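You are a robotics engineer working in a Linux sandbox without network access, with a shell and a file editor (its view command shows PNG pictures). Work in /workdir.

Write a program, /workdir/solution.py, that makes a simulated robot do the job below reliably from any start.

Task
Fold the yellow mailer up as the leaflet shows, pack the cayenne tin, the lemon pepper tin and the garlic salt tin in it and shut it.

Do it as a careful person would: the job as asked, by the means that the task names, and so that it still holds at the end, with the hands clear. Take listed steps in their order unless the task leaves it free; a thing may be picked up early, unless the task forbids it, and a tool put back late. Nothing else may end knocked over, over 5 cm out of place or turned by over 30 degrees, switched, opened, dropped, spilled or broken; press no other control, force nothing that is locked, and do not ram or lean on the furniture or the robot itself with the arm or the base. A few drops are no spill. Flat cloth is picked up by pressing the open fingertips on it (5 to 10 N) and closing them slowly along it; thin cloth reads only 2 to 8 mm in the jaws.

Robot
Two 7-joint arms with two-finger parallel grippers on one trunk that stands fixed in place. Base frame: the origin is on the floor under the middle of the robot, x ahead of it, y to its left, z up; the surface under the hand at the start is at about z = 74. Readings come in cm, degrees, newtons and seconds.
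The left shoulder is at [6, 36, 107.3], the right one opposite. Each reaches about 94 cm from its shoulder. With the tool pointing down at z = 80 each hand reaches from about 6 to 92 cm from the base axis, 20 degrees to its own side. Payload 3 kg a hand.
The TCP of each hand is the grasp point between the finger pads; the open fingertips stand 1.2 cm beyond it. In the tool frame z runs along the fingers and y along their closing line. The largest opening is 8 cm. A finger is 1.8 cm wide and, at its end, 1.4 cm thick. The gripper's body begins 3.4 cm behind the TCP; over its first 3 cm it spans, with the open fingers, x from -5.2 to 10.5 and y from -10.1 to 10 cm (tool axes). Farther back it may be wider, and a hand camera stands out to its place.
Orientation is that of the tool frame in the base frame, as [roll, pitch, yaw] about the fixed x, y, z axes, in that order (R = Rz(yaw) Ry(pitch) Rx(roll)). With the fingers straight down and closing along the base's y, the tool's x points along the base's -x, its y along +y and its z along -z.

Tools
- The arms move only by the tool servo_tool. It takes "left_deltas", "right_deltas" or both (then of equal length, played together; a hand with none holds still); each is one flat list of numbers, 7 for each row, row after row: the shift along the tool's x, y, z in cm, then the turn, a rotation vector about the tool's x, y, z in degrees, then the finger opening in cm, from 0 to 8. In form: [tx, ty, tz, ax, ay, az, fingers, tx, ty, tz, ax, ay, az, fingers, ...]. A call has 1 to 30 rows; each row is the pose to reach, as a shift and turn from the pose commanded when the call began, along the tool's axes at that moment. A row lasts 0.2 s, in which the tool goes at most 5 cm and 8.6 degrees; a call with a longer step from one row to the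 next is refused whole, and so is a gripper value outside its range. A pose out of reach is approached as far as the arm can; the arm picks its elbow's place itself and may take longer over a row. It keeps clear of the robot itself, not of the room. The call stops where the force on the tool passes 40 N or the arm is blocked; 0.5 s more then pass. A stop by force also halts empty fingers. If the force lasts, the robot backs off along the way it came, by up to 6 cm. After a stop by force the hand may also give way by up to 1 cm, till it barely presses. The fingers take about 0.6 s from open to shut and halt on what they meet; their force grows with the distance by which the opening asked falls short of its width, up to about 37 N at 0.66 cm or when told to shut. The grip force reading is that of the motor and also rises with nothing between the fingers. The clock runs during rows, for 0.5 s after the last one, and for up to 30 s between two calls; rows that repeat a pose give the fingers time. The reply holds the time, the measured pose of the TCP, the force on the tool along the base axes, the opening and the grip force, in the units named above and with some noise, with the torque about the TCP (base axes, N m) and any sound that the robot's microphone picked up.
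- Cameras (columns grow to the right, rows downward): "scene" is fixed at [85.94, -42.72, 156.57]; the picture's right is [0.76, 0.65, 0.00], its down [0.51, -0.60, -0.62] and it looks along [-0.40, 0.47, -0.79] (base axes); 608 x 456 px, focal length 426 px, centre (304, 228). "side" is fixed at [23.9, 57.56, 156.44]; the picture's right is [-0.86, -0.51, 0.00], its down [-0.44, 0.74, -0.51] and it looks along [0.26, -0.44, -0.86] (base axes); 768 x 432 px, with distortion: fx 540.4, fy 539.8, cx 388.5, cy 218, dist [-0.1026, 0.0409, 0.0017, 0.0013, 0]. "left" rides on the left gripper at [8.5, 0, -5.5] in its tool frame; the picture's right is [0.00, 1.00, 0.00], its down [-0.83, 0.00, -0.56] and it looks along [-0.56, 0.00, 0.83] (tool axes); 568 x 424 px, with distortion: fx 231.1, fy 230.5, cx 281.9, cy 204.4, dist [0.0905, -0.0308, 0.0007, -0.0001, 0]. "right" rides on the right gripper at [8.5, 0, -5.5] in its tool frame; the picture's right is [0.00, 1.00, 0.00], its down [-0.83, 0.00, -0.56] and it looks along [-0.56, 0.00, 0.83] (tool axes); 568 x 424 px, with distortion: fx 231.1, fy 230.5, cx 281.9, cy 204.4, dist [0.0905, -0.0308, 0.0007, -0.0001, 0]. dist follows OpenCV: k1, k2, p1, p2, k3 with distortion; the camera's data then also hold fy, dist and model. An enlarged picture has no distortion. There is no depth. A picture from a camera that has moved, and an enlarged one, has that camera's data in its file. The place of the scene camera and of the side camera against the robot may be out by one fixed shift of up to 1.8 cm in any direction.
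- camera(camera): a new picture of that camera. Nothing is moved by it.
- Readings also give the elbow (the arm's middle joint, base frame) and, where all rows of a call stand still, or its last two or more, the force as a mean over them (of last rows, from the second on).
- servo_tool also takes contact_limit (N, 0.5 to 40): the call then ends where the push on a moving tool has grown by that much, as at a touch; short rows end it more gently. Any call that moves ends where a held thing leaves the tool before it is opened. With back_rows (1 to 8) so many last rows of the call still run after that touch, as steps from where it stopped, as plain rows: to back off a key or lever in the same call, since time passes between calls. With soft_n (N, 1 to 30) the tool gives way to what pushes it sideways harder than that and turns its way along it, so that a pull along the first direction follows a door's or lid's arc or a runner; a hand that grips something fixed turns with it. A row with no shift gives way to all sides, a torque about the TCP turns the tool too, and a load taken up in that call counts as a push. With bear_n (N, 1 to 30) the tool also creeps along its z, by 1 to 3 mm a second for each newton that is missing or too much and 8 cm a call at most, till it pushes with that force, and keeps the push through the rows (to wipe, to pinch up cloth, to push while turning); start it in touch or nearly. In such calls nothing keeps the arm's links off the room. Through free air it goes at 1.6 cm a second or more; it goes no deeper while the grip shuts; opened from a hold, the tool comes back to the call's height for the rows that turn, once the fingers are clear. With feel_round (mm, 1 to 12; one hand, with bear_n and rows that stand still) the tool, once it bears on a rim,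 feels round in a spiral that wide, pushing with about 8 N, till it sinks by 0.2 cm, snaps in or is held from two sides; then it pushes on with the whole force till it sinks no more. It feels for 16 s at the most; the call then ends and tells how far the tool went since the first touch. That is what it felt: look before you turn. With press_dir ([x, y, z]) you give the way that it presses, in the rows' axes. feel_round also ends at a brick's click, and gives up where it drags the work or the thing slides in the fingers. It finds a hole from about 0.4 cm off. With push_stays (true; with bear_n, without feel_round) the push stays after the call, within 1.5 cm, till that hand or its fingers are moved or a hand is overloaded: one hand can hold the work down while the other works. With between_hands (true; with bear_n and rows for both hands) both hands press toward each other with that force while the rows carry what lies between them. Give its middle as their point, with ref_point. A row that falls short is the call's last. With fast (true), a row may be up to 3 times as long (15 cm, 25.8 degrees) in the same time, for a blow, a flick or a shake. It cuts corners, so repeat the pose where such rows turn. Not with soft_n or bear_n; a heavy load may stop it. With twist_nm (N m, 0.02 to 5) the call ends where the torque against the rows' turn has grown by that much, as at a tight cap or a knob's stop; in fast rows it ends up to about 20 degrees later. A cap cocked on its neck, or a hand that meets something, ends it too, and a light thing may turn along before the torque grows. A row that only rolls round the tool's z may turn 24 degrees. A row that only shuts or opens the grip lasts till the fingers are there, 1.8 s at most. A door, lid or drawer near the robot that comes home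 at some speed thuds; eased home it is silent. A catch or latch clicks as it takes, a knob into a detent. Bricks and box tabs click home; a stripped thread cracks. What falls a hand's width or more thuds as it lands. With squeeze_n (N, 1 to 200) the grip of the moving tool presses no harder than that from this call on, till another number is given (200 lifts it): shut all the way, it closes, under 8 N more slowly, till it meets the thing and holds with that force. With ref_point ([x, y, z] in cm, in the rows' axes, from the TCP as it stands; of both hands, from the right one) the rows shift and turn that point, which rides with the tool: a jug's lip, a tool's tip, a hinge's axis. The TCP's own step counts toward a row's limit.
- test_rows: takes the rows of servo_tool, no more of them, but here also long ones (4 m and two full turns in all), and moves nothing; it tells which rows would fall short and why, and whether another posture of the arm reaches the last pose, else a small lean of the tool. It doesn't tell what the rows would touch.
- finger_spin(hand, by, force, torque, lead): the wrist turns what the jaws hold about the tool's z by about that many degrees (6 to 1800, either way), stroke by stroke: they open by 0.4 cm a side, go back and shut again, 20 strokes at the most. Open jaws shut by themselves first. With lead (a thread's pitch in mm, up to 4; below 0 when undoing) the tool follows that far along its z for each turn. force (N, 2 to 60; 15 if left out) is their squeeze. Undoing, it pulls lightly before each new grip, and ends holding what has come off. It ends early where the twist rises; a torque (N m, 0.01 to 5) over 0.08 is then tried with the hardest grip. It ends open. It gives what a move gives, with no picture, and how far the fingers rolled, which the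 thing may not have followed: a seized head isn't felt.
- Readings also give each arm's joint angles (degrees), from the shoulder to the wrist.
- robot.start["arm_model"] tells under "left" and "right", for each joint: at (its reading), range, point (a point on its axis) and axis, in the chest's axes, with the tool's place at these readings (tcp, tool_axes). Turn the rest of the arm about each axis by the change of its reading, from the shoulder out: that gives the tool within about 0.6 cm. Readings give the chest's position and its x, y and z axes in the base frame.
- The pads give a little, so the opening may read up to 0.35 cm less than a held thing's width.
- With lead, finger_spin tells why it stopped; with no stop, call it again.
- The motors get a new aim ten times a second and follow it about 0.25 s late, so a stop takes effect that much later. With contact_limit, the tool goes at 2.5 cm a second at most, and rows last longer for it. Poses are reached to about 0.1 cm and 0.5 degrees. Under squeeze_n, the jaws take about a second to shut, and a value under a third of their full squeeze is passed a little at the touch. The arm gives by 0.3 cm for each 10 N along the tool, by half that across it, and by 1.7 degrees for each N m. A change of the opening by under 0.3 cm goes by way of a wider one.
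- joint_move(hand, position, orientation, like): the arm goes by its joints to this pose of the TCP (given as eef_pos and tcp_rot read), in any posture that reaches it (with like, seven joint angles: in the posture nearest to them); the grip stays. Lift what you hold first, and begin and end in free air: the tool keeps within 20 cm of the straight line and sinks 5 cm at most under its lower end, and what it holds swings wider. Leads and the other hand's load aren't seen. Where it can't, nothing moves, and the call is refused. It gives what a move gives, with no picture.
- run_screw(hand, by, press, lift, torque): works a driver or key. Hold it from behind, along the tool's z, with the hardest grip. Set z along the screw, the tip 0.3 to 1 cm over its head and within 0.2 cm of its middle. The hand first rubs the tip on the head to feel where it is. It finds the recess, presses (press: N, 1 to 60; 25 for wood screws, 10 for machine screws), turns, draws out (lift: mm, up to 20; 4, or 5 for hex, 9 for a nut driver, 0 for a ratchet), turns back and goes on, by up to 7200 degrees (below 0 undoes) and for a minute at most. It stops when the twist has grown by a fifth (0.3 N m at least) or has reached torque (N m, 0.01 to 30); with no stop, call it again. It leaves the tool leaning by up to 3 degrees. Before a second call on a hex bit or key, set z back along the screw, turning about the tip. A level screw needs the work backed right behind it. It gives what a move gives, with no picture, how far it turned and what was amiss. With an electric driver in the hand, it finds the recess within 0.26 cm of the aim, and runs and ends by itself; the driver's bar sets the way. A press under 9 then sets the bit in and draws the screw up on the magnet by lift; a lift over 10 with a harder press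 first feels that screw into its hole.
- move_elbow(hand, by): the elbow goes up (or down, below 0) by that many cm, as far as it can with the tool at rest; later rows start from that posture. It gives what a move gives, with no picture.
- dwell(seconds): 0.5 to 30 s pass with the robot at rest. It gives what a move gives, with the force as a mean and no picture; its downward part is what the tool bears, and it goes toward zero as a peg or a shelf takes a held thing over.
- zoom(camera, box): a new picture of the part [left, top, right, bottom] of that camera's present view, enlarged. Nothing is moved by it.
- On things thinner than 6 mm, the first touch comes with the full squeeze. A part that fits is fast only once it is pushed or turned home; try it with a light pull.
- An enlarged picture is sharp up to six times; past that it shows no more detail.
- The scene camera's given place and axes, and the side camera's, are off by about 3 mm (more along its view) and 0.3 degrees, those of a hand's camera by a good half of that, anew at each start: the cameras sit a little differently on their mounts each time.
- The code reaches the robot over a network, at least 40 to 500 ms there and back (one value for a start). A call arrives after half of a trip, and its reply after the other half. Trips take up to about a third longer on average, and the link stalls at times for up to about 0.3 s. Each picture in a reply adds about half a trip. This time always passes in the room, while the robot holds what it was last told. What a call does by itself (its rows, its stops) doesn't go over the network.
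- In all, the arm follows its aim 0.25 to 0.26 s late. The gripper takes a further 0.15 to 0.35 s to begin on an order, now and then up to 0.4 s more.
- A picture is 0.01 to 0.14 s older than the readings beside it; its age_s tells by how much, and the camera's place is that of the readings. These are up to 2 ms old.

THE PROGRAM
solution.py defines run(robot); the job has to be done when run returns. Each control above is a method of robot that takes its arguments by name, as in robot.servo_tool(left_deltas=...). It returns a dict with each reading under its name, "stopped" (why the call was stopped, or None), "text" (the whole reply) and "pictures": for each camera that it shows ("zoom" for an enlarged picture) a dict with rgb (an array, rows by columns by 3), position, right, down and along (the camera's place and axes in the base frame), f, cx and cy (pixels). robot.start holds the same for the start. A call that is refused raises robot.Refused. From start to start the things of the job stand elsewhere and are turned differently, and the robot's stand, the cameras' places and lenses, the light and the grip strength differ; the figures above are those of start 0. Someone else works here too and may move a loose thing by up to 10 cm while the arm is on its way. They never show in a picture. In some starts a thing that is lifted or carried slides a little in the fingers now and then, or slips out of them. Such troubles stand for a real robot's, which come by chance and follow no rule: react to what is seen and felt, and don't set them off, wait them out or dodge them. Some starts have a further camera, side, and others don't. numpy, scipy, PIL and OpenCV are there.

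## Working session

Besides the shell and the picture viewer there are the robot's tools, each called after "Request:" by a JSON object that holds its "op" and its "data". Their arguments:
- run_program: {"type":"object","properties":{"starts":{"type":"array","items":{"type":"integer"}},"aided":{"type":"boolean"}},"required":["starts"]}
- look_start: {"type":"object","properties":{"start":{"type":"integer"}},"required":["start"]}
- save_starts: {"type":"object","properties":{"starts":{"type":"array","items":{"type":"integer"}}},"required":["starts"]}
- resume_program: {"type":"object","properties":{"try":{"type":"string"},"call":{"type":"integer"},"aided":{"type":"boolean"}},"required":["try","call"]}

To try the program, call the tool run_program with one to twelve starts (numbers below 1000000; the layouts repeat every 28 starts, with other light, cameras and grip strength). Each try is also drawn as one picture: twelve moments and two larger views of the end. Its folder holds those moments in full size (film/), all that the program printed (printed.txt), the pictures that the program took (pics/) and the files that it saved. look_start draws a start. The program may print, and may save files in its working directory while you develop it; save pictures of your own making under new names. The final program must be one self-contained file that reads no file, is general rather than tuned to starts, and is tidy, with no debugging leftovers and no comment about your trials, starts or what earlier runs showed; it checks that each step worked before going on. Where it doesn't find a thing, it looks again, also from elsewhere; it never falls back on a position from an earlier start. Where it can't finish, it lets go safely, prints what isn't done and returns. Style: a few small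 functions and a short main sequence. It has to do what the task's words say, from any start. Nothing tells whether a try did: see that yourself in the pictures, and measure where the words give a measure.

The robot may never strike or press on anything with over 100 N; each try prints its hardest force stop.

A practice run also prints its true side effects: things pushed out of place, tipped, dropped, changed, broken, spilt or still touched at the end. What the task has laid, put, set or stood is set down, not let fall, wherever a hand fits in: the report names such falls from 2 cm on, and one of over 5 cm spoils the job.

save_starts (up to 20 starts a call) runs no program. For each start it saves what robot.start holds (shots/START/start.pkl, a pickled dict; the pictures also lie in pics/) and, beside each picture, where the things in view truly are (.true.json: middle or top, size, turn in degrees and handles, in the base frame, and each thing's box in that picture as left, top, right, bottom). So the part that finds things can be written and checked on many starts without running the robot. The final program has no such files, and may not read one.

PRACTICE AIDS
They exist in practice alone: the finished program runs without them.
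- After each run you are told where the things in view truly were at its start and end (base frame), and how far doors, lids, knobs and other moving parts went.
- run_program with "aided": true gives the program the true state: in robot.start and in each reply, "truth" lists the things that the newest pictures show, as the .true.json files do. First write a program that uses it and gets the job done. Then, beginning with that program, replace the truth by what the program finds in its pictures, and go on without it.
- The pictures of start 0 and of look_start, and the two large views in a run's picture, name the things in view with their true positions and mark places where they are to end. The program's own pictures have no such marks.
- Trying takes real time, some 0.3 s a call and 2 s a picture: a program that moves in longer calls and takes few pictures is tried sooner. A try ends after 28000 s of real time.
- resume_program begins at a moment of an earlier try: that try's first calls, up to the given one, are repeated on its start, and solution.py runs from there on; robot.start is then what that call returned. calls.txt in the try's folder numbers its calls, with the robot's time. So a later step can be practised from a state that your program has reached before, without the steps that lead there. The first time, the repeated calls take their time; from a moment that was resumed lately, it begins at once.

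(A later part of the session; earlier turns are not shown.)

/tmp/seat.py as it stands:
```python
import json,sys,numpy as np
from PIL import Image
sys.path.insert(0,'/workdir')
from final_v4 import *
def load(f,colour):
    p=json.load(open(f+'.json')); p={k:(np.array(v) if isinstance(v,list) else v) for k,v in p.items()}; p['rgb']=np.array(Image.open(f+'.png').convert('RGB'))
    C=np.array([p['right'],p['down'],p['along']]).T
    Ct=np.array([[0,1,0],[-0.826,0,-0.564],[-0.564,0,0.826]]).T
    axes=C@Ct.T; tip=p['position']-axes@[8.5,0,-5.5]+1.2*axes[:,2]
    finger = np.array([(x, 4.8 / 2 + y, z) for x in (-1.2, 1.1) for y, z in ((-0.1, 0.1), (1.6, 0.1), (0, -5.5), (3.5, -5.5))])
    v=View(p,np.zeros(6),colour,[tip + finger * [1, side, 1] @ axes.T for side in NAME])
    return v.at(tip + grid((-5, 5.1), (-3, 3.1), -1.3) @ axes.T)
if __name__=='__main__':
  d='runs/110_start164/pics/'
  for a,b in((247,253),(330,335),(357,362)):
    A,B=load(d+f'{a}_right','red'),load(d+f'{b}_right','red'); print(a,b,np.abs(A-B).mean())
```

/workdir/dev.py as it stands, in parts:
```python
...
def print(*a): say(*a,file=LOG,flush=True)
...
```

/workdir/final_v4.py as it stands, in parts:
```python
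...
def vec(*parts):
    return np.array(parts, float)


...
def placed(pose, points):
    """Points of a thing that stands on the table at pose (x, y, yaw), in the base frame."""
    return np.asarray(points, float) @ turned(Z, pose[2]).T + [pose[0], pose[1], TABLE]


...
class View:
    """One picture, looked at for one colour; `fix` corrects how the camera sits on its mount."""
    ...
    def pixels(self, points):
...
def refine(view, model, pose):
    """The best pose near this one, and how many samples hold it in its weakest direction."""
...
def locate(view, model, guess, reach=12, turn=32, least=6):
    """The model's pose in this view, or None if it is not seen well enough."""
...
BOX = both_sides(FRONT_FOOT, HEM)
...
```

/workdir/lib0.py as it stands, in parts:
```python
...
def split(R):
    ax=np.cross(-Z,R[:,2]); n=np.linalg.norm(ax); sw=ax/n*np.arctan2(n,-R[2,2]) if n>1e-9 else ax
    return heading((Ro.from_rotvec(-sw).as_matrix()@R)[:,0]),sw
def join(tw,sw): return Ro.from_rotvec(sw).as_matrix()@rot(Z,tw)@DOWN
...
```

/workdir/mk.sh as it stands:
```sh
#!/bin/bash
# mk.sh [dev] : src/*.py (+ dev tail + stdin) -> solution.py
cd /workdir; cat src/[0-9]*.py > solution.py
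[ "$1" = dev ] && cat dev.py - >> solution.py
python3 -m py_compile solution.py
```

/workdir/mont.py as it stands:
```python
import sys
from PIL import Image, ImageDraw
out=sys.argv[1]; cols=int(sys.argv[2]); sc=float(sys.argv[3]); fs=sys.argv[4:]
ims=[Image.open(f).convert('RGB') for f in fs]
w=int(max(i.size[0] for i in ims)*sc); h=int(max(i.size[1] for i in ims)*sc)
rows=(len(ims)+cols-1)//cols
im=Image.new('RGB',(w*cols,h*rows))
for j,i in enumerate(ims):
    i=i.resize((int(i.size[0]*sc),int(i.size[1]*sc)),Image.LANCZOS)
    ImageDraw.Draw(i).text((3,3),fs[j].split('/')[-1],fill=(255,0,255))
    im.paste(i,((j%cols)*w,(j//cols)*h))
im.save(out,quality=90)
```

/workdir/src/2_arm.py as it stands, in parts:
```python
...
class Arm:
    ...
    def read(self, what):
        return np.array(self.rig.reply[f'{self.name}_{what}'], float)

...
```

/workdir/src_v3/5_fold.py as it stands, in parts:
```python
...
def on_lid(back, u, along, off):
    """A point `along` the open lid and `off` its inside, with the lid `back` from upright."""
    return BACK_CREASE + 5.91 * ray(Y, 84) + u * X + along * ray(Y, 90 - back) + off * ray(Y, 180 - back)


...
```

View /tmp/m.png

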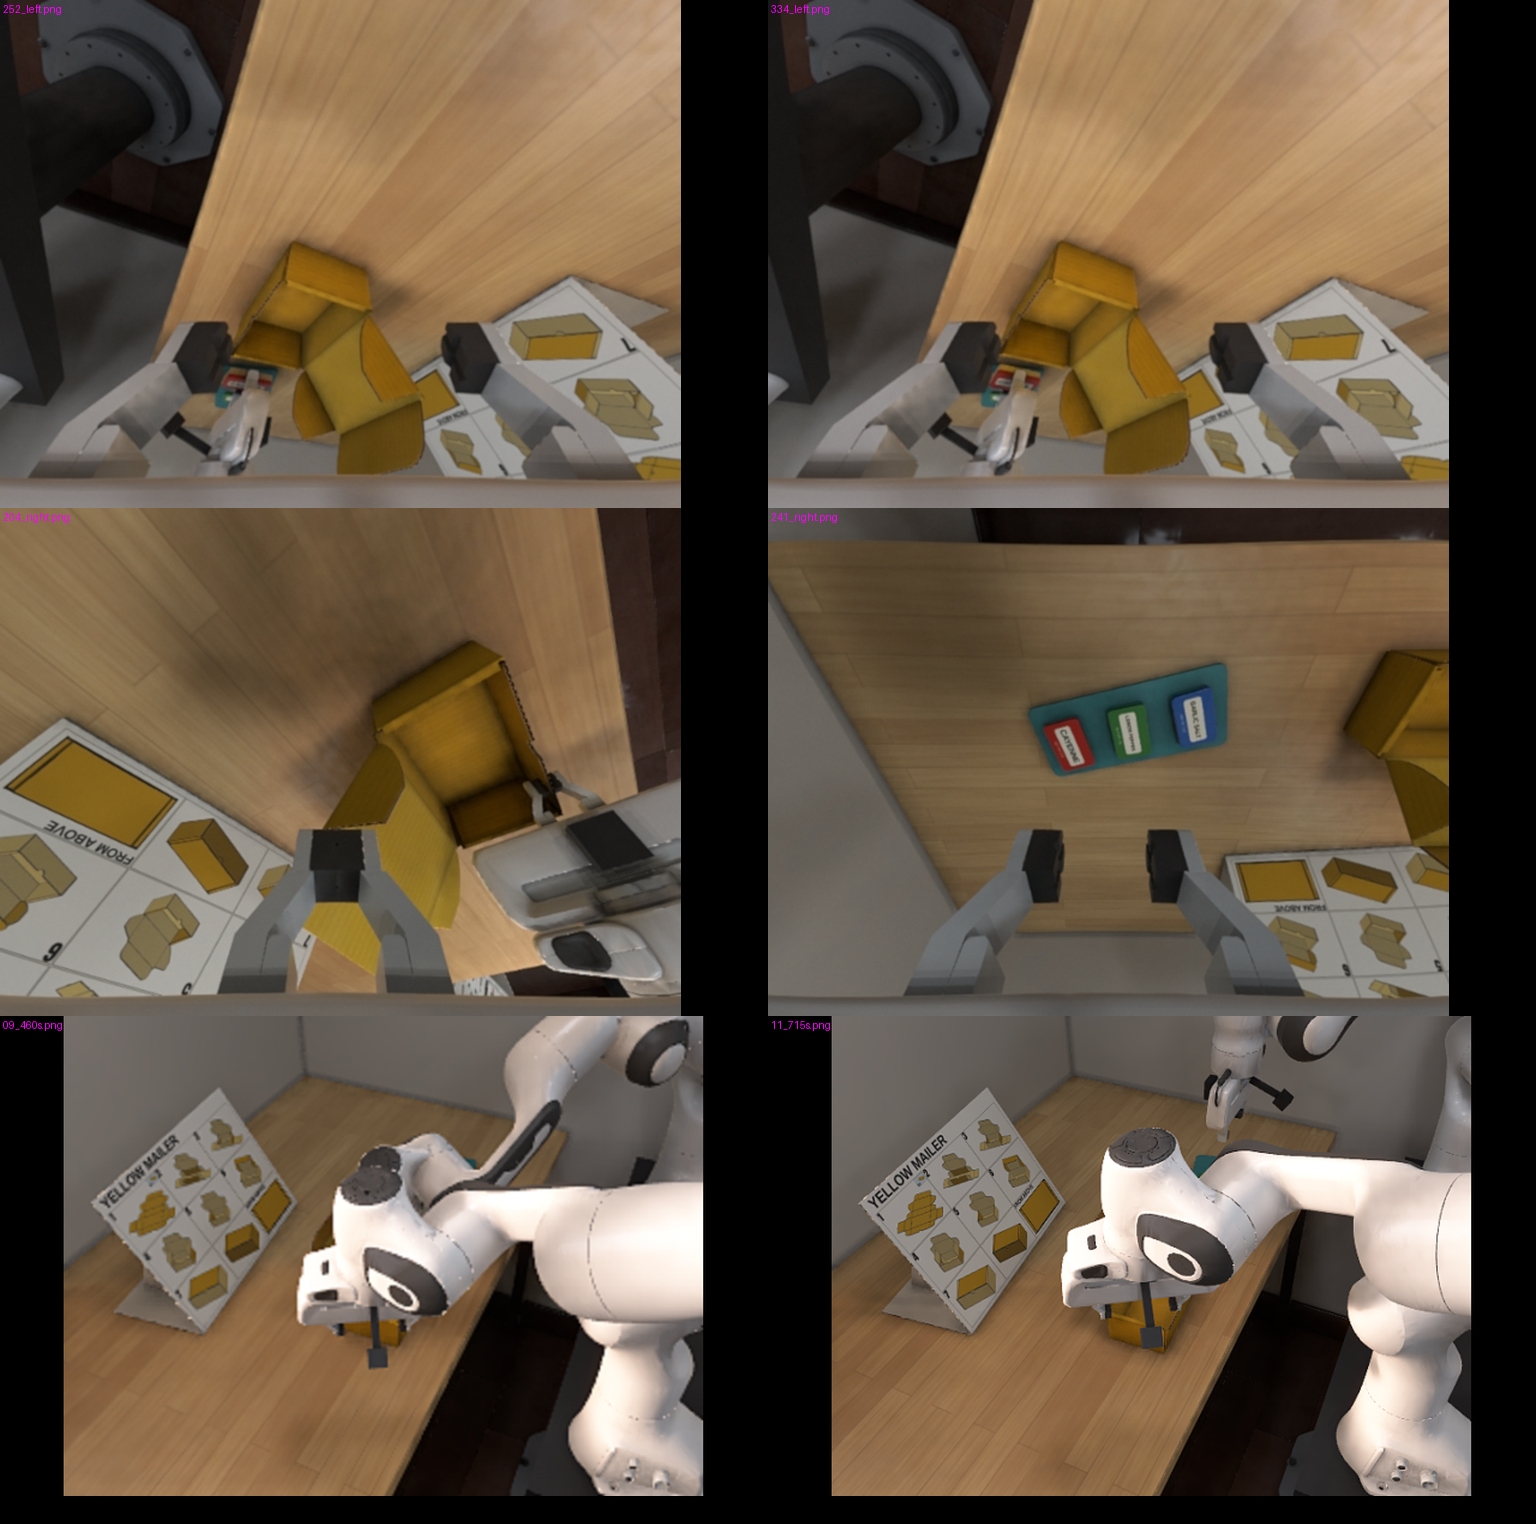

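```bash
cd /workdir && cat > /tmp/fit.py <<'E'
import json,sys,numpy as np
from PIL import Image
sys.path.insert(0,'/workdir')
from final_v4 import *
def load(f):
    p=json.load(open(f+'.json')); p={k:(np.array(v) if isinstance(v,list) else v) for k,v in p.items()}; p['rgb']=np.array(Image.open(f+'.png').convert('RGB'))
    return View(p,np.zeros(6),'yellow')
d='runs/110_start164/pics/'; out=[]
for n in '238_left 252_left 266_left 334_left 348_left 361_left 241_right 269_right'.split():
    v=load(d+n); p=locate(v,BOX,vec(50,22,-90)); print(n,p,None if p is None else refine(v,BOX,p)[1])
    if n=='252_left': P=p
for n,box in(('252_left',(170,180,380,400)),('241_right',(400,80,568,256)),('204_right',(290,100,500,320))):
    v=load(d+n); k=840/(box[2]-box[0]); im=cv2.resize(v.picture['rgb'][box[1]:box[3],box[0]:box[2]],(840,880),interpolation=cv2.INTER_CUBIC)
    im=np.clip(im*1.6,0,255).astype(np.uint8)
    if n!='204_right':
      for q in v.pixels(placed(P,BOX[:,0])): cv2.circle(im,tuple(((q+0.5-box[:2])*k).astype(int).tolist()),1,(0,0,255),-1)
    out.append(im)
Image.fromarray(np.hstack(out)).resize((1890,660)).save('/tmp/m.png')
E
python3 /tmp/fit.py; grep -h lower_tin runs/10[3-9]_*/log.txt | cut -c1-170 | head -50; ./mk.sh dev < full3.txt
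```

```text
238_left [ 49.98008985  21.97778873 -89.64950548] 15.701672386619173
252_left [ 49.97645276  21.92353922 -89.75887928] 15.066785723063903
266_left [ 49.94409871  22.26704529 -89.22506064] 17.357052448741
334_left [ 49.95868382  22.23725002 -89.08400423] 15.629441394945728
348_left [ 50.05469443  23.54128859 -87.90542094] 17.469588378861673
361_left [ 50.06223475  23.54113575 -87.89383128] 15.723137843517538
241_right None None
269_right None None
[249] lower_tin:1101 R[4.78 0.23 6.07] g4.82  stopped in row 2 (right hand): the force on the tool changed by as much as was asked; the commanded pose now lies on the row
[250] lower_tin:1101 R[4.87 0.26 6.06] g4.82 riw=88 stopped in row 3 (right hand): the force on the tool changed by as much as was asked; the commanded pose now lies on t
[251] lower_tin:1101 R[4.87 0.23 6.  ] g4.82  stopped in row 3 (right hand): the force on the tool changed by as much as was asked; the commanded pose now lies on the row
[252] lower_tin:1101 R[4.86 0.26 5.86] g4.82  stopped in row 2 (right hand): the force on the tool changed by as much as was asked; the commanded pose now lies on the row
[275] lower_tin:1101 R[5.19 0.37 1.95] g4.84 
[314] lower_tin:1101 R[-5.13  0.33  2.54] g4.83 M[ 49.5  21.5 -87.6]  stopped in row 10 (right hand): the force on the tool changed by as much as was asked; the commanded
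[315] lower_tin:1101 R[-4.81  0.34  2.51] g4.81  stopped in row 9 (right hand): the force on the tool changed by as much as was asked; the commanded pose now lies on the 
[316] lower_tin:1101 R[-5.42  0.37  2.51] g4.81  stopped in row 8 (right hand): the force on the tool changed by as much as was asked; the commanded pose now lies on the 
[317] lower_tin:1101 R[-5.12  0.4   2.52] g4.81  stopped in row 9 (right hand): the force on the tool changed by as much as was asked; the commanded pose now lies on the 
[341] lower_tin:1101 R[-0.1   0.52  6.79] g4.82  stopped in row 2 (right hand): the force on the tool changed by as much as was asked; the commanded pose now lies on the 
[342] lower_tin:1101 R[-0.01  0.49  6.79] g4.82  stopped in row 3 (right hand): the force on the tool changed by as much as was asked; the commanded pose now lies on the 
[343] lower_tin:1101 R[-0.07  0.58  6.79] g4.82  stopped in row 2 (right hand): the force on the tool changed by as much as was asked; the commanded pose now lies on the 
[344] lower_tin:1101 R[-0.06  0.59  6.79] g4.82  stopped in row 2 (right hand): the force on the tool changed by as much as was asked; the commanded pose now lies on the 
[386] lower_tin:1101 R[-0.02  0.54  3.28] g4.77  stopped in row 8 (right hand): the force on the tool changed by as much as was asked; the commanded pose now lies on the 
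[387] lower_tin:1101 R[0.36 0.42 3.3 ] g4.77  stopped in row 7 (right hand): the force on the tool changed by as much as was asked; the commanded pose now lies on the row
[388] lower_tin:1101 R[-0.32  0.45  3.29] g4.77  stopped in row 7 (right hand): the force on the tool changed by as much as was asked; the commanded pose now lies on the 
[389] lower_tin:1101 R[0.06 0.42 3.3 ] g4.77  stopped in row 7 (right hand): the force on the tool changed by as much as was asked; the commanded pose now lies on the row
[244] lower_tin:1101 R[ 4.84 -0.07  5.66] g4.89 fw=86 stopped in row 3 (right hand): the force on the tool changed by as much as was asked; the commanded pose now lies on
[245] lower_tin:1101 R[4.96 0.01 5.65] g4.89 M[ 45.6  21.9 -90.3]  stopped in row 2 (right hand): the force on the tool changed by as much as was asked; the commanded pos
[246] lower_tin:1101 R[ 4.93 -0.02  5.31] g4.89  stopped in row 3 (right hand): the force on the tool changed by as much as was asked; the commanded pose now lies on the 
[247] lower_tin:1101 R[4.76 0.03 5.26] g4.89  stopped in row 3 (right hand): the force on the tool changed by as much as was asked; the commanded pose now lies on the row
[270] lower_tin:1101 R[5.19 0.47 1.96] g4.83 
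[294] lower_tin:1101 R[-5.01  0.2   3.11] g4.84 M[ 45.1  21.  -88.2]  stopped in row 8 (right hand): the force on the tool changed by as much as was asked; the commanded 
[295] lower_tin:1101 R[-4.79  0.37  2.97] g4.84  stopped in row 7 (right hand): the force on the tool changed by as much as was asked; the commanded pose now lies on the 
[296] lower_tin:1101 R[-5.44  0.24  2.75] g4.84  stopped in row 8 (right hand): the force on the tool changed by as much as was asked; the commanded pose now lies on the 
[297] lower_tin:1101 R[-4.98  0.33  2.59] g4.84  stopped in row 8 (right hand): the force on the tool changed by as much as was asked; the commanded pose now lies on the 
[323] lower_tin:1101 R[-0.14  0.44  3.88] g4.88 M[ 45.6  24.9 -74.5]  stopped in row 7 (right hand): the force on the tool changed by as much as was asked; the commanded 
[324] lower_tin:1101 R[0.37 0.36 3.42] g4.88  stopped in row 6 (right hand): the force on the tool changed by as much as was asked; the commanded pose now lies on the row
[325] lower_tin:1101 R[-0.33  0.39  3.01] g4.88  stopped in row 7 (right hand): the force on the tool changed by as much as was asked; the commanded pose now lies on the 
[326] lower_tin:1101 R[0.06 0.44 2.46] F[ 1.4 -0.5  3.7] g4.88 
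[273] lower_tin:1101 R[4.93 0.37 5.99] g4.8  stopped in row 2 (right hand): the force on the tool changed by as much as was asked; the commanded pose now lies on the row'
[274] lower_tin:1101 R[4.97 0.39 5.98] g4.8 M[ 50.1  22.  -90.5]  stopped in row 3 (right hand): the force on the tool changed by as much as was asked; the commanded pose
[275] lower_tin:1101 R[4.89 0.39 5.66] g4.8  stopped in row 3 (right hand): the force on the tool changed by as much as was asked; the commanded pose now lies on the row'
[276] lower_tin:1101 R[5.03 0.62 5.3 ] g4.81 M[ 50.3  21.7 -90.5]  stopped in row 3 (right hand): the force on the tool changed by as much as was asked; the commanded pos
[299] lower_tin:1101 R[ 5.27 -0.17  1.67] g4.87 
[338] lower_tin:1101 R[-5.19  0.48  2.28] g4.84 M[ 49.8  21.4 -88.4]  stopped in row 9 (right hand): the force on the tool changed by as much as was asked; the commanded 
[339] lower_tin:1101 R[-4.78  0.33  2.32] g4.84  stopped in row 9 (right hand): the force on the tool changed by as much as was asked; the commanded pose now lies on the 
[340] lower_tin:1101 R[-5.5   0.54  2.3 ] g4.84  stopped in row 9 (right hand): the force on the tool changed by as much as was asked; the commanded pose now lies on the 
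[341] lower_tin:1101 R[-5.09  0.38  2.3 ] g4.84  stopped in row 9 (right hand): the force on the tool changed by as much as was asked; the commanded pose now lies on the 
[365] lower_tin:1101 R[0.01 0.08 2.6 ] g4.82 M[ 50.5  24.2 -79.1]  stopped in row 8 (right hand): the force on the tool changed by as much as was asked; the commanded pos
[366] lower_tin:1101 R[0.26 0.3  2.59] g4.82  stopped in row 8 (right hand): the force on the tool changed by as much as was asked; the commanded pose now lies on the row
[367] lower_tin:1101 R[-0.38  0.14  2.6 ] g4.82  stopped in row 8 (right hand): the force on the tool changed by as much as was asked; the commanded pose now lies on the 
[368] lower_tin:1101 R[0.16 0.24 2.6 ] g4.82  stopped in row 8 (right hand): the force on the tool changed by as much as was asked; the commanded pose now lies on the row
[237] lower_tin:1101 R[4.76 0.35 5.82] g4.83 riw=87 stopped in row 2 (right hand): the force on the tool changed by as much as was asked; the commanded pose now lies on t
[238] lower_tin:1101 R[4.78 0.35 5.82] g4.83  stopped in row 2 (right hand): the force on the tool changed by as much as was asked; the commanded pose now lies on the row
[239] lower_tin:1101 R[4.81 0.36 5.7 ] g4.83 M[ 50.1  21.8 -89.5]  stopped in row 2 (right hand): the force on the tool changed by as much as was asked; the commanded pos
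[240] lower_tin:1101 R[4.91 0.42 5.26] g4.83 fw=85 stopped in row 4 (right hand): the force on the tool changed by as much as was asked; the commanded pose now lies on th
[276] lower_tin:1101 R[5.22 0.27 1.93] g4.83 
[314] lower_tin:1101 R[-5.1  -0.25  2.87] g4.82 M[ 49.2  21.1 -86. ]  stopped in row 9 (right hand): the force on the tool changed by as much as was asked; the commanded 
[315] lower_tin:1101 R[-4.87 -0.19  2.86] g4.82  stopped in row 7 (right hand): the force on the tool changed by as much as was asked; the commanded pose now lies on the 
```

View /tmp/m.png

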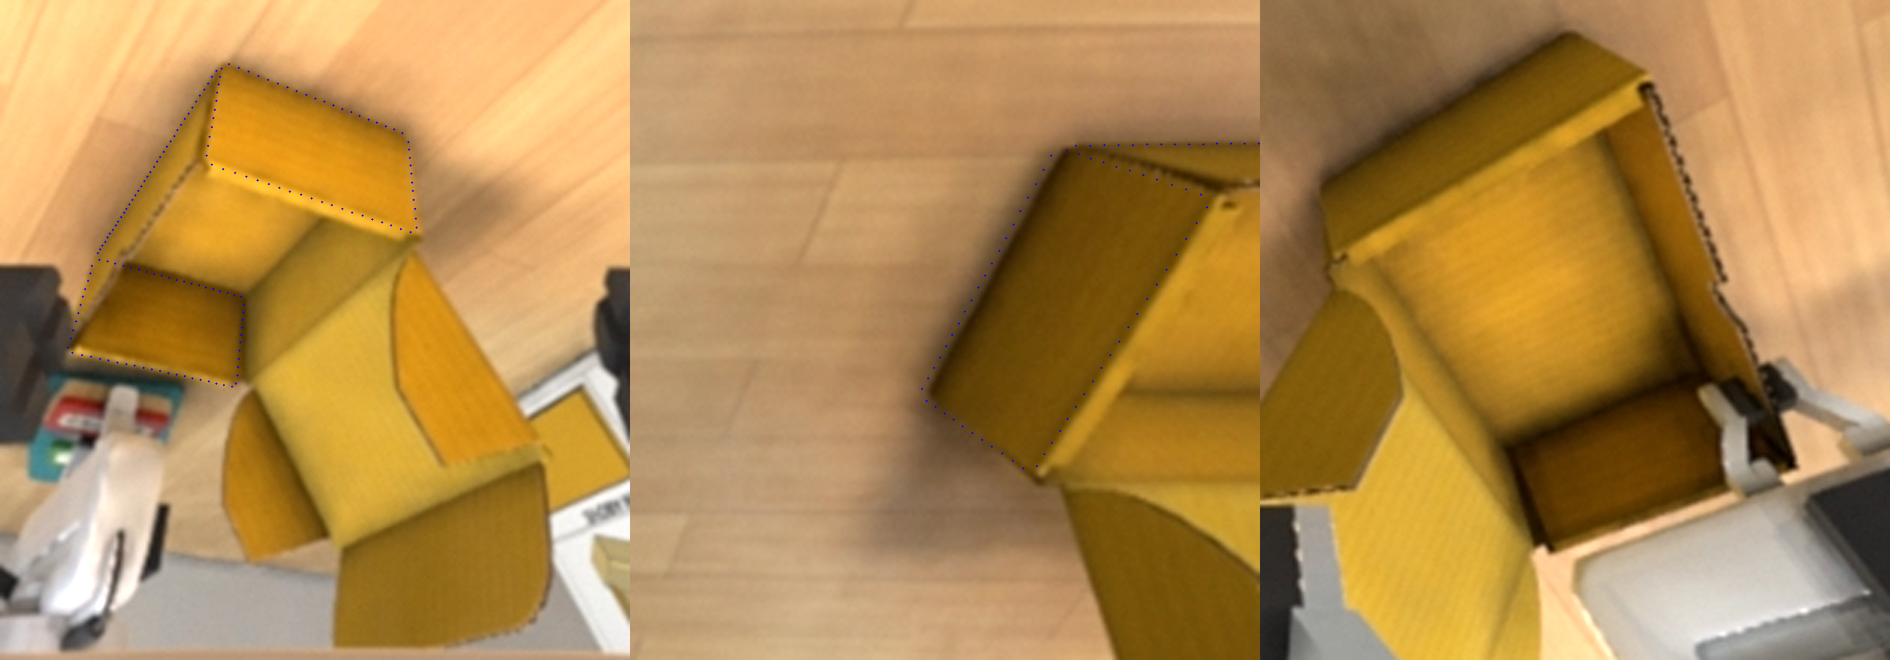

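```bash
cd /workdir && for f in runs/09[5-9]_*/log.txt runs/10[0-9]_*/log.txt; do echo $f $(grep lower_tin $f | sed 's/.*R\[\([^]]*\)\].*/\1/' | awk '{printf "%.1f,%.1f ", $1,$3}'); done 2>/dev/null | cut -c1-200; tail -25 runs/104_start6/solution.py | cut -c1-200
cat > /tmp/seat2.py <<'E'
import sys; sys.path.insert(0,'/tmp')
from seat import *
np.set_printoptions(linewidth=200)
import glob
for f in ['runs/110_start164/pics/253_right','runs/110_start164/pics/335_right','runs/110_start164/pics/362_right']:
    A=load(f,'red'); print(f); print(''.join('%3d'%x for x in (A>0.3).sum(0)))
E
python3 /tmp/seat2.py
```

```text
runs/095_start40/log.txt
runs/096_start28/log.txt
runs/096_start40/log.txt
runs/096_start47/log.txt
runs/096_start53/log.txt
runs/096_start55/log.txt
runs/096_start57/log.txt
runs/096_start59/log.txt
runs/096_start60/log.txt
runs/096_start62/log.txt
runs/096_start66/log.txt
runs/096_start69/log.txt
runs/096_start74/log.txt
runs/097_start29/log.txt
runs/097_start31/log.txt
runs/097_start37/log.txt
runs/097_start40/log.txt
runs/097_start44/log.txt
runs/097_start45/log.txt
runs/097_start47/log.txt
runs/097_start53/log.txt
runs/097_start62/log.txt
runs/097_start66/log.txt
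runs/097_start69/log.txt
runs/097_start74/log.txt
runs/098_start29/log.txt
runs/098_start40/log.txt
runs/098_start45/log.txt
runs/098_start47/log.txt
runs/098_start53/log.txt
runs/098_start62/log.txt
runs/098_start66/log.txt
runs/098_start74/log.txt
runs/099_start58/log.txt
runs/099_start61/log.txt
runs/099_start63/log.txt
runs/099_start67/log.txt
runs/099_start71/log.txt
runs/099_start76/log.txt
runs/102_start118/log.txt
runs/102_start131/log.txt
runs/103_start118/log.txt
runs/104_start118/log.txt 4.8,6.1 4.9,6.1 4.9,6.0 4.9,5.9 5.2,1.9 -5.1,2.5 -4.8,2.5 -5.4,2.5 -5.1,2.5 -0.1,6.8 -0.0,6.8 -0.1,6.8 -0.1,6.8 -0.0,3.3 0.4,3.3 -0.3,3.3 0.1,3.3
runs/104_start131/log.txt 4.8,5.7 5.0,5.7 4.9,5.3 4.8,5.3 5.2,2.0 -5.0,3.1 -4.8,3.0 -5.4,2.8 -5.0,2.6 -0.1,3.9 0.4,3.4 -0.3,3.0 0.1,2.5
runs/104_start34/log.txt 4.9,6.0 5.0,6.0 4.9,5.7 5.0,5.3 5.3,1.7 -5.2,2.3 -4.8,2.3 -5.5,2.3 -5.1,2.3 0.0,2.6 0.3,2.6 -0.4,2.6 0.2,2.6
runs/104_start6/log.txt 4.8,5.8 4.8,5.8 4.8,5.7 4.9,5.3 5.2,1.9 -5.1,2.9 -4.9,2.9 -5.3,2.9 -5.0,2.8
runs/105_start117/log.txt 5.2,1.9 -5.2,1.9 0.1,2.1
runs/105_start119/log.txt 5.2,1.9 -5.2,1.8 0.1,2.3
runs/105_start131/log.txt 5.2,1.9 -5.2,1.8 -0.0,2.1
runs/105_start34/log.txt 4.9,5.8 4.8,5.7 4.8,5.6 4.9,5.4 5.2,2.0 -5.2,1.9 -0.1,2.0
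runs/105_start41/log.txt 5.0,2.0 -5.2,2.0 -0.1,2.8 0.3,2.8 -0.3,2.8 -0.0,2.2
runs/105_start6/log.txt 5.2,2.0 -5.2,1.9 -0.1,2.3
runs/107_start141/log.txt 5.2,1.9 -5.2,1.9 0.0,2.1
runs/107_start145/log.txt 5.2,2.0 -5.2,1.9 0.1,2.1
runs/107_start146/log.txt 5.3,2.0 -5.2,1.9 0.0,2.2
runs/107_start149/log.txt 5.2,2.0 -5.2,1.9 0.1,2.2
runs/109_start103/log.txt
runs/109_start159/log.txt
runs/109_start19/log.txt
runs/109_start75/log.txt
def resumed(rig,call,fixL=None,fixR=None,edge=34,far=78,side=22):
    CALL0[0]=call; t=truth_pose(rig.robot.start)
    if t is None: t=truth_pose(rig.robot.camera(camera='scene'))
    rig.pose=t
    if fixL is not None: rig.left.fix=vec(*fixL); rig.right.fix=vec(*fixR)
    s=Site.__new__(Site); s.edge,s.far,s.side=edge,far,side; return s
sink0=sink_hem; ONCE=set()
def sink_hem(arm):
    sink0(arm)
    if arm.side not in ONCE:
        ONCE.add(arm.side); arm.aim=(arm.aim[0]+PROV*Z,*arm.aim[1:]); print('PROVOKE low pinch')
slid0=slid_by
def slid_by(arm,colour):
    r=slid0(arm,colour)
    if colour not in ONCE:
        ONCE.add(colour); d={'red':(2,0),'green':(0,-2.2),'blue':(0,2.0)}[colour]
        arm.rig.pose=vec(*placed(arm.rig.pose,(*d,0))[:2],arm.rig.pose[2]); print('PROVOKE box off',d)
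    return r
PROV=0.85
def job(rig):
    VERB.update(['latch_hem','sink_hem','stow_tin','lower_tin','set_aside'])
    site=mksite(rig); fold_mailer(rig,site)
    for t in TINS: pack_tin(rig,site,*t)
    shut_lid(rig,site); snap(rig); say('DONE',rig.reply['time'])
def run(robot): dev_run(robot,job)
runs/110_start164/pics/253_right
  0  0  0  3  3  3  2  1  3  4  3  1  1  2  2  2  6  9  9  0  0
runs/110_start164/pics/335_right
  0  0  0  3  3  4  4  3  3  4  2  1  2  3  3  3  5  9  8  1  0
runs/110_start164/pics/362_right
  0  0  2  2  4  4  4  3  3  4  3  3  2  3  3  3  5  9  9  3  0
```

Request:
{"op": "run_program", "data": {"starts": [164], "aided": true}}

```text
start 164: the program ran to its end; ended at 643 s after 337 calls; force stops 0; side effects: none; picture: runs/111_start164/film.png
truly, at the start (base frame, cm): yellow mailer middle [49.1, 26.3, 74.1], turned -85.0 degrees; cayenne tin middle [56.4, -25.0, 75.6], turned 17.0 degrees; yellow mailer inside top [49.5, 26.4, 74.3], turned -85.0 degrees; lemon pepper tin middle [54.4, -16.7, 75.6], turned 12.0 degrees; garlic salt tin middle [52.3, -8.5, 75.6], turned 18.0 degrees; yellow mailer front wall middle [41.1, 25.6, 74.1], turned to 0.0 degrees (shut 90.0, open 0.0); yellow mailer right front ear middle [42.3, 13.9, 74.1], turned to -0.0 degrees (shut 90.0, open 0.0); yellow mailer right outer wall middle [50.3, 13.6, 74.1], turned to -0.0 degrees (shut 90.0, open 0.0); small teal board middle [54.4, -16.7, 74.4], turned 14.0 degrees; yellow mailer back wall middle [57.2, 27.0, 74.1], turned to -0.0 degrees (shut 90.0, open 0.0); yellow mailer right wall top middle [50.6, 10.3, 74.1], turned to -0.0 degrees (shut 90.0, open 0.0); yellow mailer right back ear middle [58.1, 15.3, 74.1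], turned to 0.0 degrees (shut 90.0, open 0.0); yellow mailer right inner wall middle [50.9, 7.1, 74.1], turned to -0.0 degrees (shut 90.0, open 0.0); yellow mailer left front ear middle [40.1, 37.3, 74.1], turned to -0.0 degrees (shut 90.0, open 0.0); yellow mailer left outer wall middle [48.0, 39.1, 74.1], turned to -0.0 degrees (shut 90.0, open 0.0); yellow mailer left back ear middle [56.0, 38.7, 74.1], turned to 0.0 degrees (shut 90.0, open 0.0)
truly, at the end (base frame, cm): yellow mailer middle [50.0, 21.5, 74.1], turned -88.0 degrees; cayenne tin middle [51.0, 15.9, 75.1], turned 2.0 degrees; yellow mailer inside top [50.4, 21.5, 74.3], turned -88.0 degrees; lemon pepper tin middle [50.6, 26.7, 75.1], turned 1.0 degrees; garlic salt tin middle [50.6, 21.3, 75.1], turned 2.0 degrees; yellow mailer right wall top middle [50.4, 12.0, 80.1], turned to 89.3 degrees (shut 90.0, open 0.0); yellow mailer left wall top middle [49.7, 31.0, 80.1], turned to 82.4 degrees (shut 90.0, open 0.0); yellow mailer right front ear middle [47.2, 11.9, 77.2], turned to 89.5 degrees (shut 90.0, open 0.0); yellow mailer right outer wall middle [50.4, 11.7, 77.1], turned to 89.5 degrees (shut 90.0, open 0.0); yellow mailer left front ear middle [46.4, 30.9, 77.2], turned to 89.4 degrees (shut 90.0, open 0.0); yellow mailer right lid wing middle [50.5, 12.8, 77.7], turned to 89.4 degrees (shut 90.0, open 0.0); yellow mailer right inner wall middle [50.4, 12.4, 77.2], turned to 90.0 degrees (shut 90.0, open 0.0); yellow mailer left outer wall middle [49.6, 31.3, 77.1], turned to 89.6 degrees (shut 90.0, open 0.0); yellow mailer left inner wall middle [49.7, 30.6, 77.3], turned to 96.9 degrees (shut 90.0, open 0.0); yellow mailer left lid wing middle [49.8, 30.1, 77.7], turned to 92.7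 degrees (shut 90.0, open 0.0); yellow mailer right back ear middle [53.2, 12.1, 76.9], turned to 89.4 degrees (shut 90.0, open 0.0)
truly, parts that move: yellow mailer front wall turns from 90 (shut) to 0 (open) degrees: 0 at the start, 0 to 95.9 on the way, 83.6 at the end; yellow mailer right front ear turns from 90 (shut) to 0 (open) degrees: -0 at the start, -0 to 172 on the way, 89.5 at the end; yellow mailer right outer wall turns from 90 (shut) to 0 (open) degrees: -0 at the start, -0 to 90.7 on the way, 89.5 at the end; yellow mailer back wall turns from 90 (shut) to 0 (open) degrees: -0 at the start, -0 to 143.9 on the way, 91.3 at the end; yellow mailer right wall top turns from 90 (shut) to 0 (open) degrees: -0 at the start, -0 to 91.6 on the way, 89.3 at the end; yellow mailer right back ear turns from 90 (shut) to 0 (open) degrees: 0 at the start, -20.9 to 144 on the way, 89.4 at the end; yellow mailer right inner wall turns from 90 (shut) to 0 (open) degrees: -0 at the start, -0 to 110 on the way, 90 at the end; yellow mailer left front ear turns from 90 (shut) to 0 (open) degrees: -0 at the start, -0 to 168.3 on the way, 89.4 at the end
DONE 642.4
elbow (-36.53, 'overlook') raised 7
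```

```bash
cd /workdir && grep -n -E "SEAT|lower_tin|stow_tin|fold_wing|fold_tuck" runs/111_start164/log.txt | cut -c1-180; echo; grep -E "SEAT|lower_tin|stow_tin|fold_wing|fold_tuck|watch_box" runs/105_start34/log.txt | cut -c1-180 | head -24; grep -h SEAT runs/10[57]_*/log.txt | cut -c1-100; awk '{printf "%s:%s:%s ", $1,$2,substr($4,1,3)}' runs/111_start164/calls.txt | cut -c2700-3300
```

```text
39:[183] fold_wing t=418  l=-32 rlwg=90 
42:[202] fold_wing t=454  llwg=93 
43:[210] fold_tuck t=469  tf=47 
46:[223] SEAT pick_tin red [-0.23  0.03 -0.57] 0 
49:[229] SEAT stow_tin red [-0.18  0.06 -0.5 ] 1 diff 0.10
50:[231] lower_tin:1107 R[5.15 0.48 1.82] g4.84 M[ 50.3  22.  -89.3] 
51:[233] stow_tin t=502 True  c[5.  0.8 1.1]/90/0
55:[246] SEAT pick_tin green [-0.09 -0.01 -0.43] 0 
58:[251] SEAT stow_tin green [-0.1   0.03 -0.49] 0 diff 0.08
59:[253] lower_tin:1107 R[-5.2   0.45  1.94] g4.83 
60:[255] stow_tin t=528 True fw=85 c[5.  0.7 1.1]/90/0 l[-4.6  0.8  1.1]/87/0
67:[277] SEAT pick_tin blue [-0.08  0.01 -0.5 ] 0 
70:[282] SEAT stow_tin blue [-0.06  0.02 -0.52] 0 diff 0.10
71:[284] lower_tin:1107 R[0.05 0.43 2.18] g4.84 
72:[286] stow_tin t=567 True  g[0.2 0.5 1.1]/89/0

[187] fold_wing t=442  l=-31 rlwg=91 
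[206] fold_wing t=480  llwg=94 
[214] fold_tuck t=496  fw=86 tf=48 
[218] watch_box lookl moved 0.06 err [ 0.04 -0.03 -0.37] 
[236] SEAT pick_tin red [-0.    0.05 -0.03] 0 
[244] watch_box lookl moved 0.09 err [-0.04 -0.03 -0.23] 
[253] SEAT pick_tin red [-0.17 -0.03 -0.61] 0 
[257] watch_box lookl moved 0.06 err [ 0.    0.01 -0.43] 
[258] SEAT stow_tin red [-0.11  0.03 -0.62] 0 diff 0.05
[260] lower_tin:1105 R[4.89 0.42 5.79] g4.85 M[ 50.1  24.1 -87.1]  stopped in row 2 (right hand): the force on the tool changed by as much as was asked; the commanded pose now lies
[261] lower_tin:1105 R[4.79 0.48 5.69] g4.85  stopped in row 2 (right hand): the force on the tool changed by as much as was asked; the commanded pose now lies on the row's line, a
[262] lower_tin:1105 R[4.77 0.45 5.62] g4.85  stopped in row 3 (right hand): the force on the tool changed by as much as was asked; the commanded pose now lies on the row's line, a
[263] lower_tin:1105 R[4.9  0.47 5.38] g4.85 M[ 50.1  23.7 -87.3]  stopped in row 3 (right hand): the force on the tool changed by as much as was asked; the commanded pose now lies
[266] stow_tin t=569 False  c[26.6 -4.4  1.1]/-92/1
[270] watch_box lookl moved 2.25 err [-0.01  0.02 -0.37] 
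[279] SEAT pick_tin red [-0.16 -0.01 -0.52] 0 
[283] watch_box lookl moved 0.02 err [ 0.01  0.02 -0.51] 
[284] SEAT stow_tin red [-0.12 -0.01 -0.56] 0 diff 0.07
[286] lower_tin:1105 R[5.18 0.34 1.96] g4.84 
[288] stow_tin t=598 True  c[4.9 0.4 1.1]/-90/0
[292] watch_box lookl moved 0.56 err [ 0.    0.01 -0.19] 
[302] SEAT pick_tin green [-0.17  0.02 -0.49] 0 
[310] watch_box lookl moved 0.03 err [-0.04  0.01 -0.16] 
[319] SEAT pick_tin green [-0.11 -0.03 -0.52] 0 
[207] SEAT pick_tin red [-0.02  0.02 -0.48] 0 
[212] SEAT stow_tin red [-0.03 -0.03 -0.48] 0 diff 0.16
[229] SEAT pick_tin green [ 0.13 -0.03 -0.39] 0 
[234] SEAT stow_tin green [ 0.11 -0.06 -0.41] 0 diff 0.11
[251] SEAT pick_tin blue [-0.17  0.03 -0.62] 0 
[256] SEAT stow_tin blue [-0.21  0.02 -0.75] 1 diff 0.14
[234] SEAT pick_tin red [-0.21  0.01 -0.5 ] 0 
[240] SEAT stow_tin red [-0.14 -0.03 -0.48] 0 diff 0.10
[258] SEAT pick_tin green [-0.1  -0.06 -0.34] 0 
[264] SEAT stow_tin green [-0.19 -0.02 -0.34] 0 diff 0.13
[282] SEAT pick_tin blue [-0.12 -0.05 -0.46] 0 
[288] SEAT stow_tin blue [-0.13  0.03 -0.49] 0 diff 0.15
[234] SEAT pick_tin red [-0.2   0.02 -0.47] 0 
[241] SEAT stow_tin red [-0.24 -0.03 -0.45] 0 diff 0.17
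[260] SEAT pick_tin green [-0.13 -0.05 -0.4 ] 0 
[266] SEAT stow_tin green [-0.12 -0.05 -0.39] 0 diff 0.16
[285] SEAT pick_tin blue [-0.09 -0.02 -0.34] 0 
[292] SEAT stow_tin blue [-0.1  -0.07 -0.32] 0 diff 0.19
[236] SEAT pick_tin red [-0.    0.05 -0.03] 0 
[253] SEAT pick_tin red [-0.17 -0.03 -0.61] 0 
[258] SEAT stow_tin red [-0.11  0.03 -0.62] 0 diff 0.05
[279] SEAT pick_tin red [-0.16 -0.01 -0.52] 0 
[284] SEAT stow_tin red [-0.12 -0.01 -0.56] 0 diff 0.07
[302] SEAT pick_tin green [-0.17  0.02 -0.49] 0 
[319] SEAT pick_tin green [-0.11 -0.03 -0.52] 0 
[324] SEAT stow_tin green [-0.15 -0.03 -0.58] 0 diff 0.05
[342] SEAT pick_tin blue [-0.33  0.02 -0.58] 0 
[348] SEAT stow_tin blue [-0.32  0.02 -0.59] 0 diff 0.07
[208] SEAT pick_tin red [-0.   -0.03 -0.43] 0 
[213] SEAT stow_tin red [-0.03 -0.01 -0.48] 0 diff 0.08
[243] SEAT pick_tin green [-0.1   0.04 -0.48] 0 
[248] SEAT stow_tin green [-0.05 -0.01 -0.48] 0 diff 0.07
[265] SEAT pick_tin blue [-0.22  0.01 -0.45] 0 
[279] SEAT pick_tin blue [-0.09 -0.02 -0.56] 0 
[285] SEAT stow_tin blue [-0.06 -0.   -0.63] 0 diff 0.11
[215] SEAT pick_tin red [0.08 0.02 0.1 ] 0 
[232] SEAT pick_tin red [-0.14  0.05 -0.38] 0 
[237] SEAT stow_tin red [-0.12 -0.02 -0.45] 0 diff 0.07
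[255] SEAT pick_tin green [-0.18 -0.01 -0.31] 0 
[272] SEAT pick_tin green [-0.01 -0.   -0.51] 0 
[277] SEAT stow_tin green [-0.    0.   -0.47] 0 diff 0.10
[295] SEAT pick_tin blue [-0.13  0.03 -0.43] 0 
[301] SEAT stow_tin blue [-0.18  0.05 -0.5 ] 0 diff 0.06
:ser 206:460.7:ser 207:464.2:ser 208:465.9:ser 209:468.1:ser 210:469.3:ser 211:471.1:ser 212:472.5:ser 213:474.5:ser 214:474.6:cam 215:476.1:ser 216:479.1:joi 217:479.2:cam 218:481.1:ser 219:481.2:cam 220:482.3:ser 221:484.5:ser 222:486.5:ser 223:486.6:cam 224:487.4:ser 225:490.0:ser 226:490.9:ser 227:491.7:ser 228:491.8:cam 229:492.1:cam 230:494.6:ser 231:497.7:ser 232:499.5:ser 233:501.5:ser 234:502.7:ser 235:502.8:cam 236:503.6:ser 237:503.7:cam 238:505.0:ser 239:507.8:joi 240:507.9:cam 241:509.6:ser 242:509.7:cam 243:510.8:ser 244:513.0:ser 245:515.0:ser 246:515.0:cam 247:516.1:ser 248:517.
```

```bash
cd /workdir && cat > /tmp/fit2.py <<'E'
exec(open('/tmp/fit.py').read().split("d='runs")[0])
d='runs/110_start164/pics/'; out=[]
v=load(d+'252_left'); P=locate(v,BOX,vec(50,22,-90))
for n,box in(('252_left',(170,180,380,400)),('241_right',(400,120,568,296))):
    v=load(d+n); k=840/(box[2]-box[0]); im=cv2.resize(v.picture['rgb'][box[1]:box[3],box[0]:box[2]],(840,880),interpolation=cv2.INTER_CUBIC)
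    im=np.clip(im*1.6,0,255).astype(np.uint8)
    def line(pts,c): cv2.polylines(im,[((v.pixels(placed(P,np.array(pts)))+0.5-box[:2])*k).astype(np.int32)],False,c,1)
    for s in(1,-1): line([(8.8*s,4.45,z) for z in (9.2,11)],(255,0,0)); line([on_lid(36,8.8*s,a,o) for a,o in((0.9,1.7),(2.4,3.5),(4.2,4.9),(7.5,4.9),(9.3,0))],(0,0,255))
    out.append(im)
Image.fromarray(np.hstack(out)).resize((1260,660)).save('/tmp/m.png')
E
python3 /tmp/fit2.py; ls runs/110_start174/film runs/110_start174/pics | grep png | tr '\n' ' '; awk '{printf "%s:%s:%s ", $1,$2,substr($4,1,3)}' runs/110_start174/calls.txt | cut -c300-1700; python3 mont.py /tmp/m2.png 4 0.7 runs/110_start174/film/*.png
```

```text
00_0s.png 01_29s.png 02_51s.png 03_68s.png 04_94s.png 05_121s.png 06_151s.png 07_194s.png 08_242s.png 09_285s.png 10_353s.png 11_425s.png 000_left.png 000_right.png 000_scene.png 000_side.png 002_left.png 003_right.png 016_left.png 020_left.png 021_right.png 030_left.png 031_right.png 035_left.png 036_right.png 038_left.png 042_left.png 075_left.png 079_left.png 080_right.png 089_left.png 090_right.png 095_left.png 096_right.png 098_left.png 101_left.png 104_left.png 136_left.png 139_left.png 140_right.png 149_left.png 150_right.png 155_left.png 156_right.png 158_left.png 161_left.png 191_left.png 195_left.png 196_right.png 201_left.png 202_right.png 205_left.png 206_right.png 209_left.png 212_left.png 241_left.png 244_left.png 245_right.png 252_left.png 253_right.png 256_left.png 257_right.png 259_left.png 262_left.png 291_left.png :45.7:ser 28:45.8:cam 29:46.0:cam 30:47.2:ser 31:47.3:cam 32:48.6:ser 33:50.8:ser 34:50.9:cam 35:52.4:ser 36:54.0:ser 37:55.0:ser 38:56.0:ser 39:57.1:ser 40:58.1:ser 41:59.1:ser 42:60.1:ser 43:61.1:ser 44:62.1:ser 45:63.1:ser 46:65.3:ser 47:67.5:ser 48:69.9:ser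 49:73.3:ser 50:79.9:ser 51:82.1:ser 52:87.0:ser 53:93.6:dwe 54:98.6:ser 55:101.0:ser 56:102.9:ser 57:104.8:ser 58:106.0:ser 59:106.1:cam 60:109.0:ser 61:110.2:ser 62:110.3:cam 63:110.4:cam 64:112.3:ser 65:113.2:mov 66:115.0:ser 67:116.2:mov 68:118.0:ser 69:118.9:mov 70:120.1:ser 71:120.2:cam 72:120.3:cam 73:121.3:mov 74:123.1:ser 75:124.8:ser 76:124.9:cam 77:125.2:cam 78:126.4:ser 79:126.5:cam 80:127.7:ser 81:127.8:cam 82:129.1:ser 83:131.3:ser 84:131.4:cam 85:133.9:ser 86:135.5:ser 87:136.5:ser 88:137.5:ser 89:138.5:ser 90:139.5:ser 91:140.5:ser 92:141.4:ser 93:142.4:ser 94:143.4:ser 95:144.4:ser 96:145.4:ser 97:146.4:ser 98:147.4:ser 99:151.2:ser 100:153.8:ser 101:160.3:ser 102:162.6:ser 103:166.7:ser 104:173.3:dwe 105:178.3:ser 106:180.7:ser 107:182.5:ser 108:184.3:ser 109:185.5:ser 110:185.6:cam 111:188.5:ser 112:189.9:ser 113:190.0:cam 114:190.1:cam 115:191.1:mov 116:193.6:ser 117:195.0:mov 118:196.8:ser 119:198.5:ser 120:199.4:mov 121:200.6:ser 122:200.7:cam 123:200.9:cam 124:202.4:mov 125:204.2:ser 126:206.1:ser 127:206.2:cam 128:206.4:cam 129:208.1:ser 130:208.2:cam 131:209.7:ser 132:211.9:ser 133:212.0:cam 134:21
```

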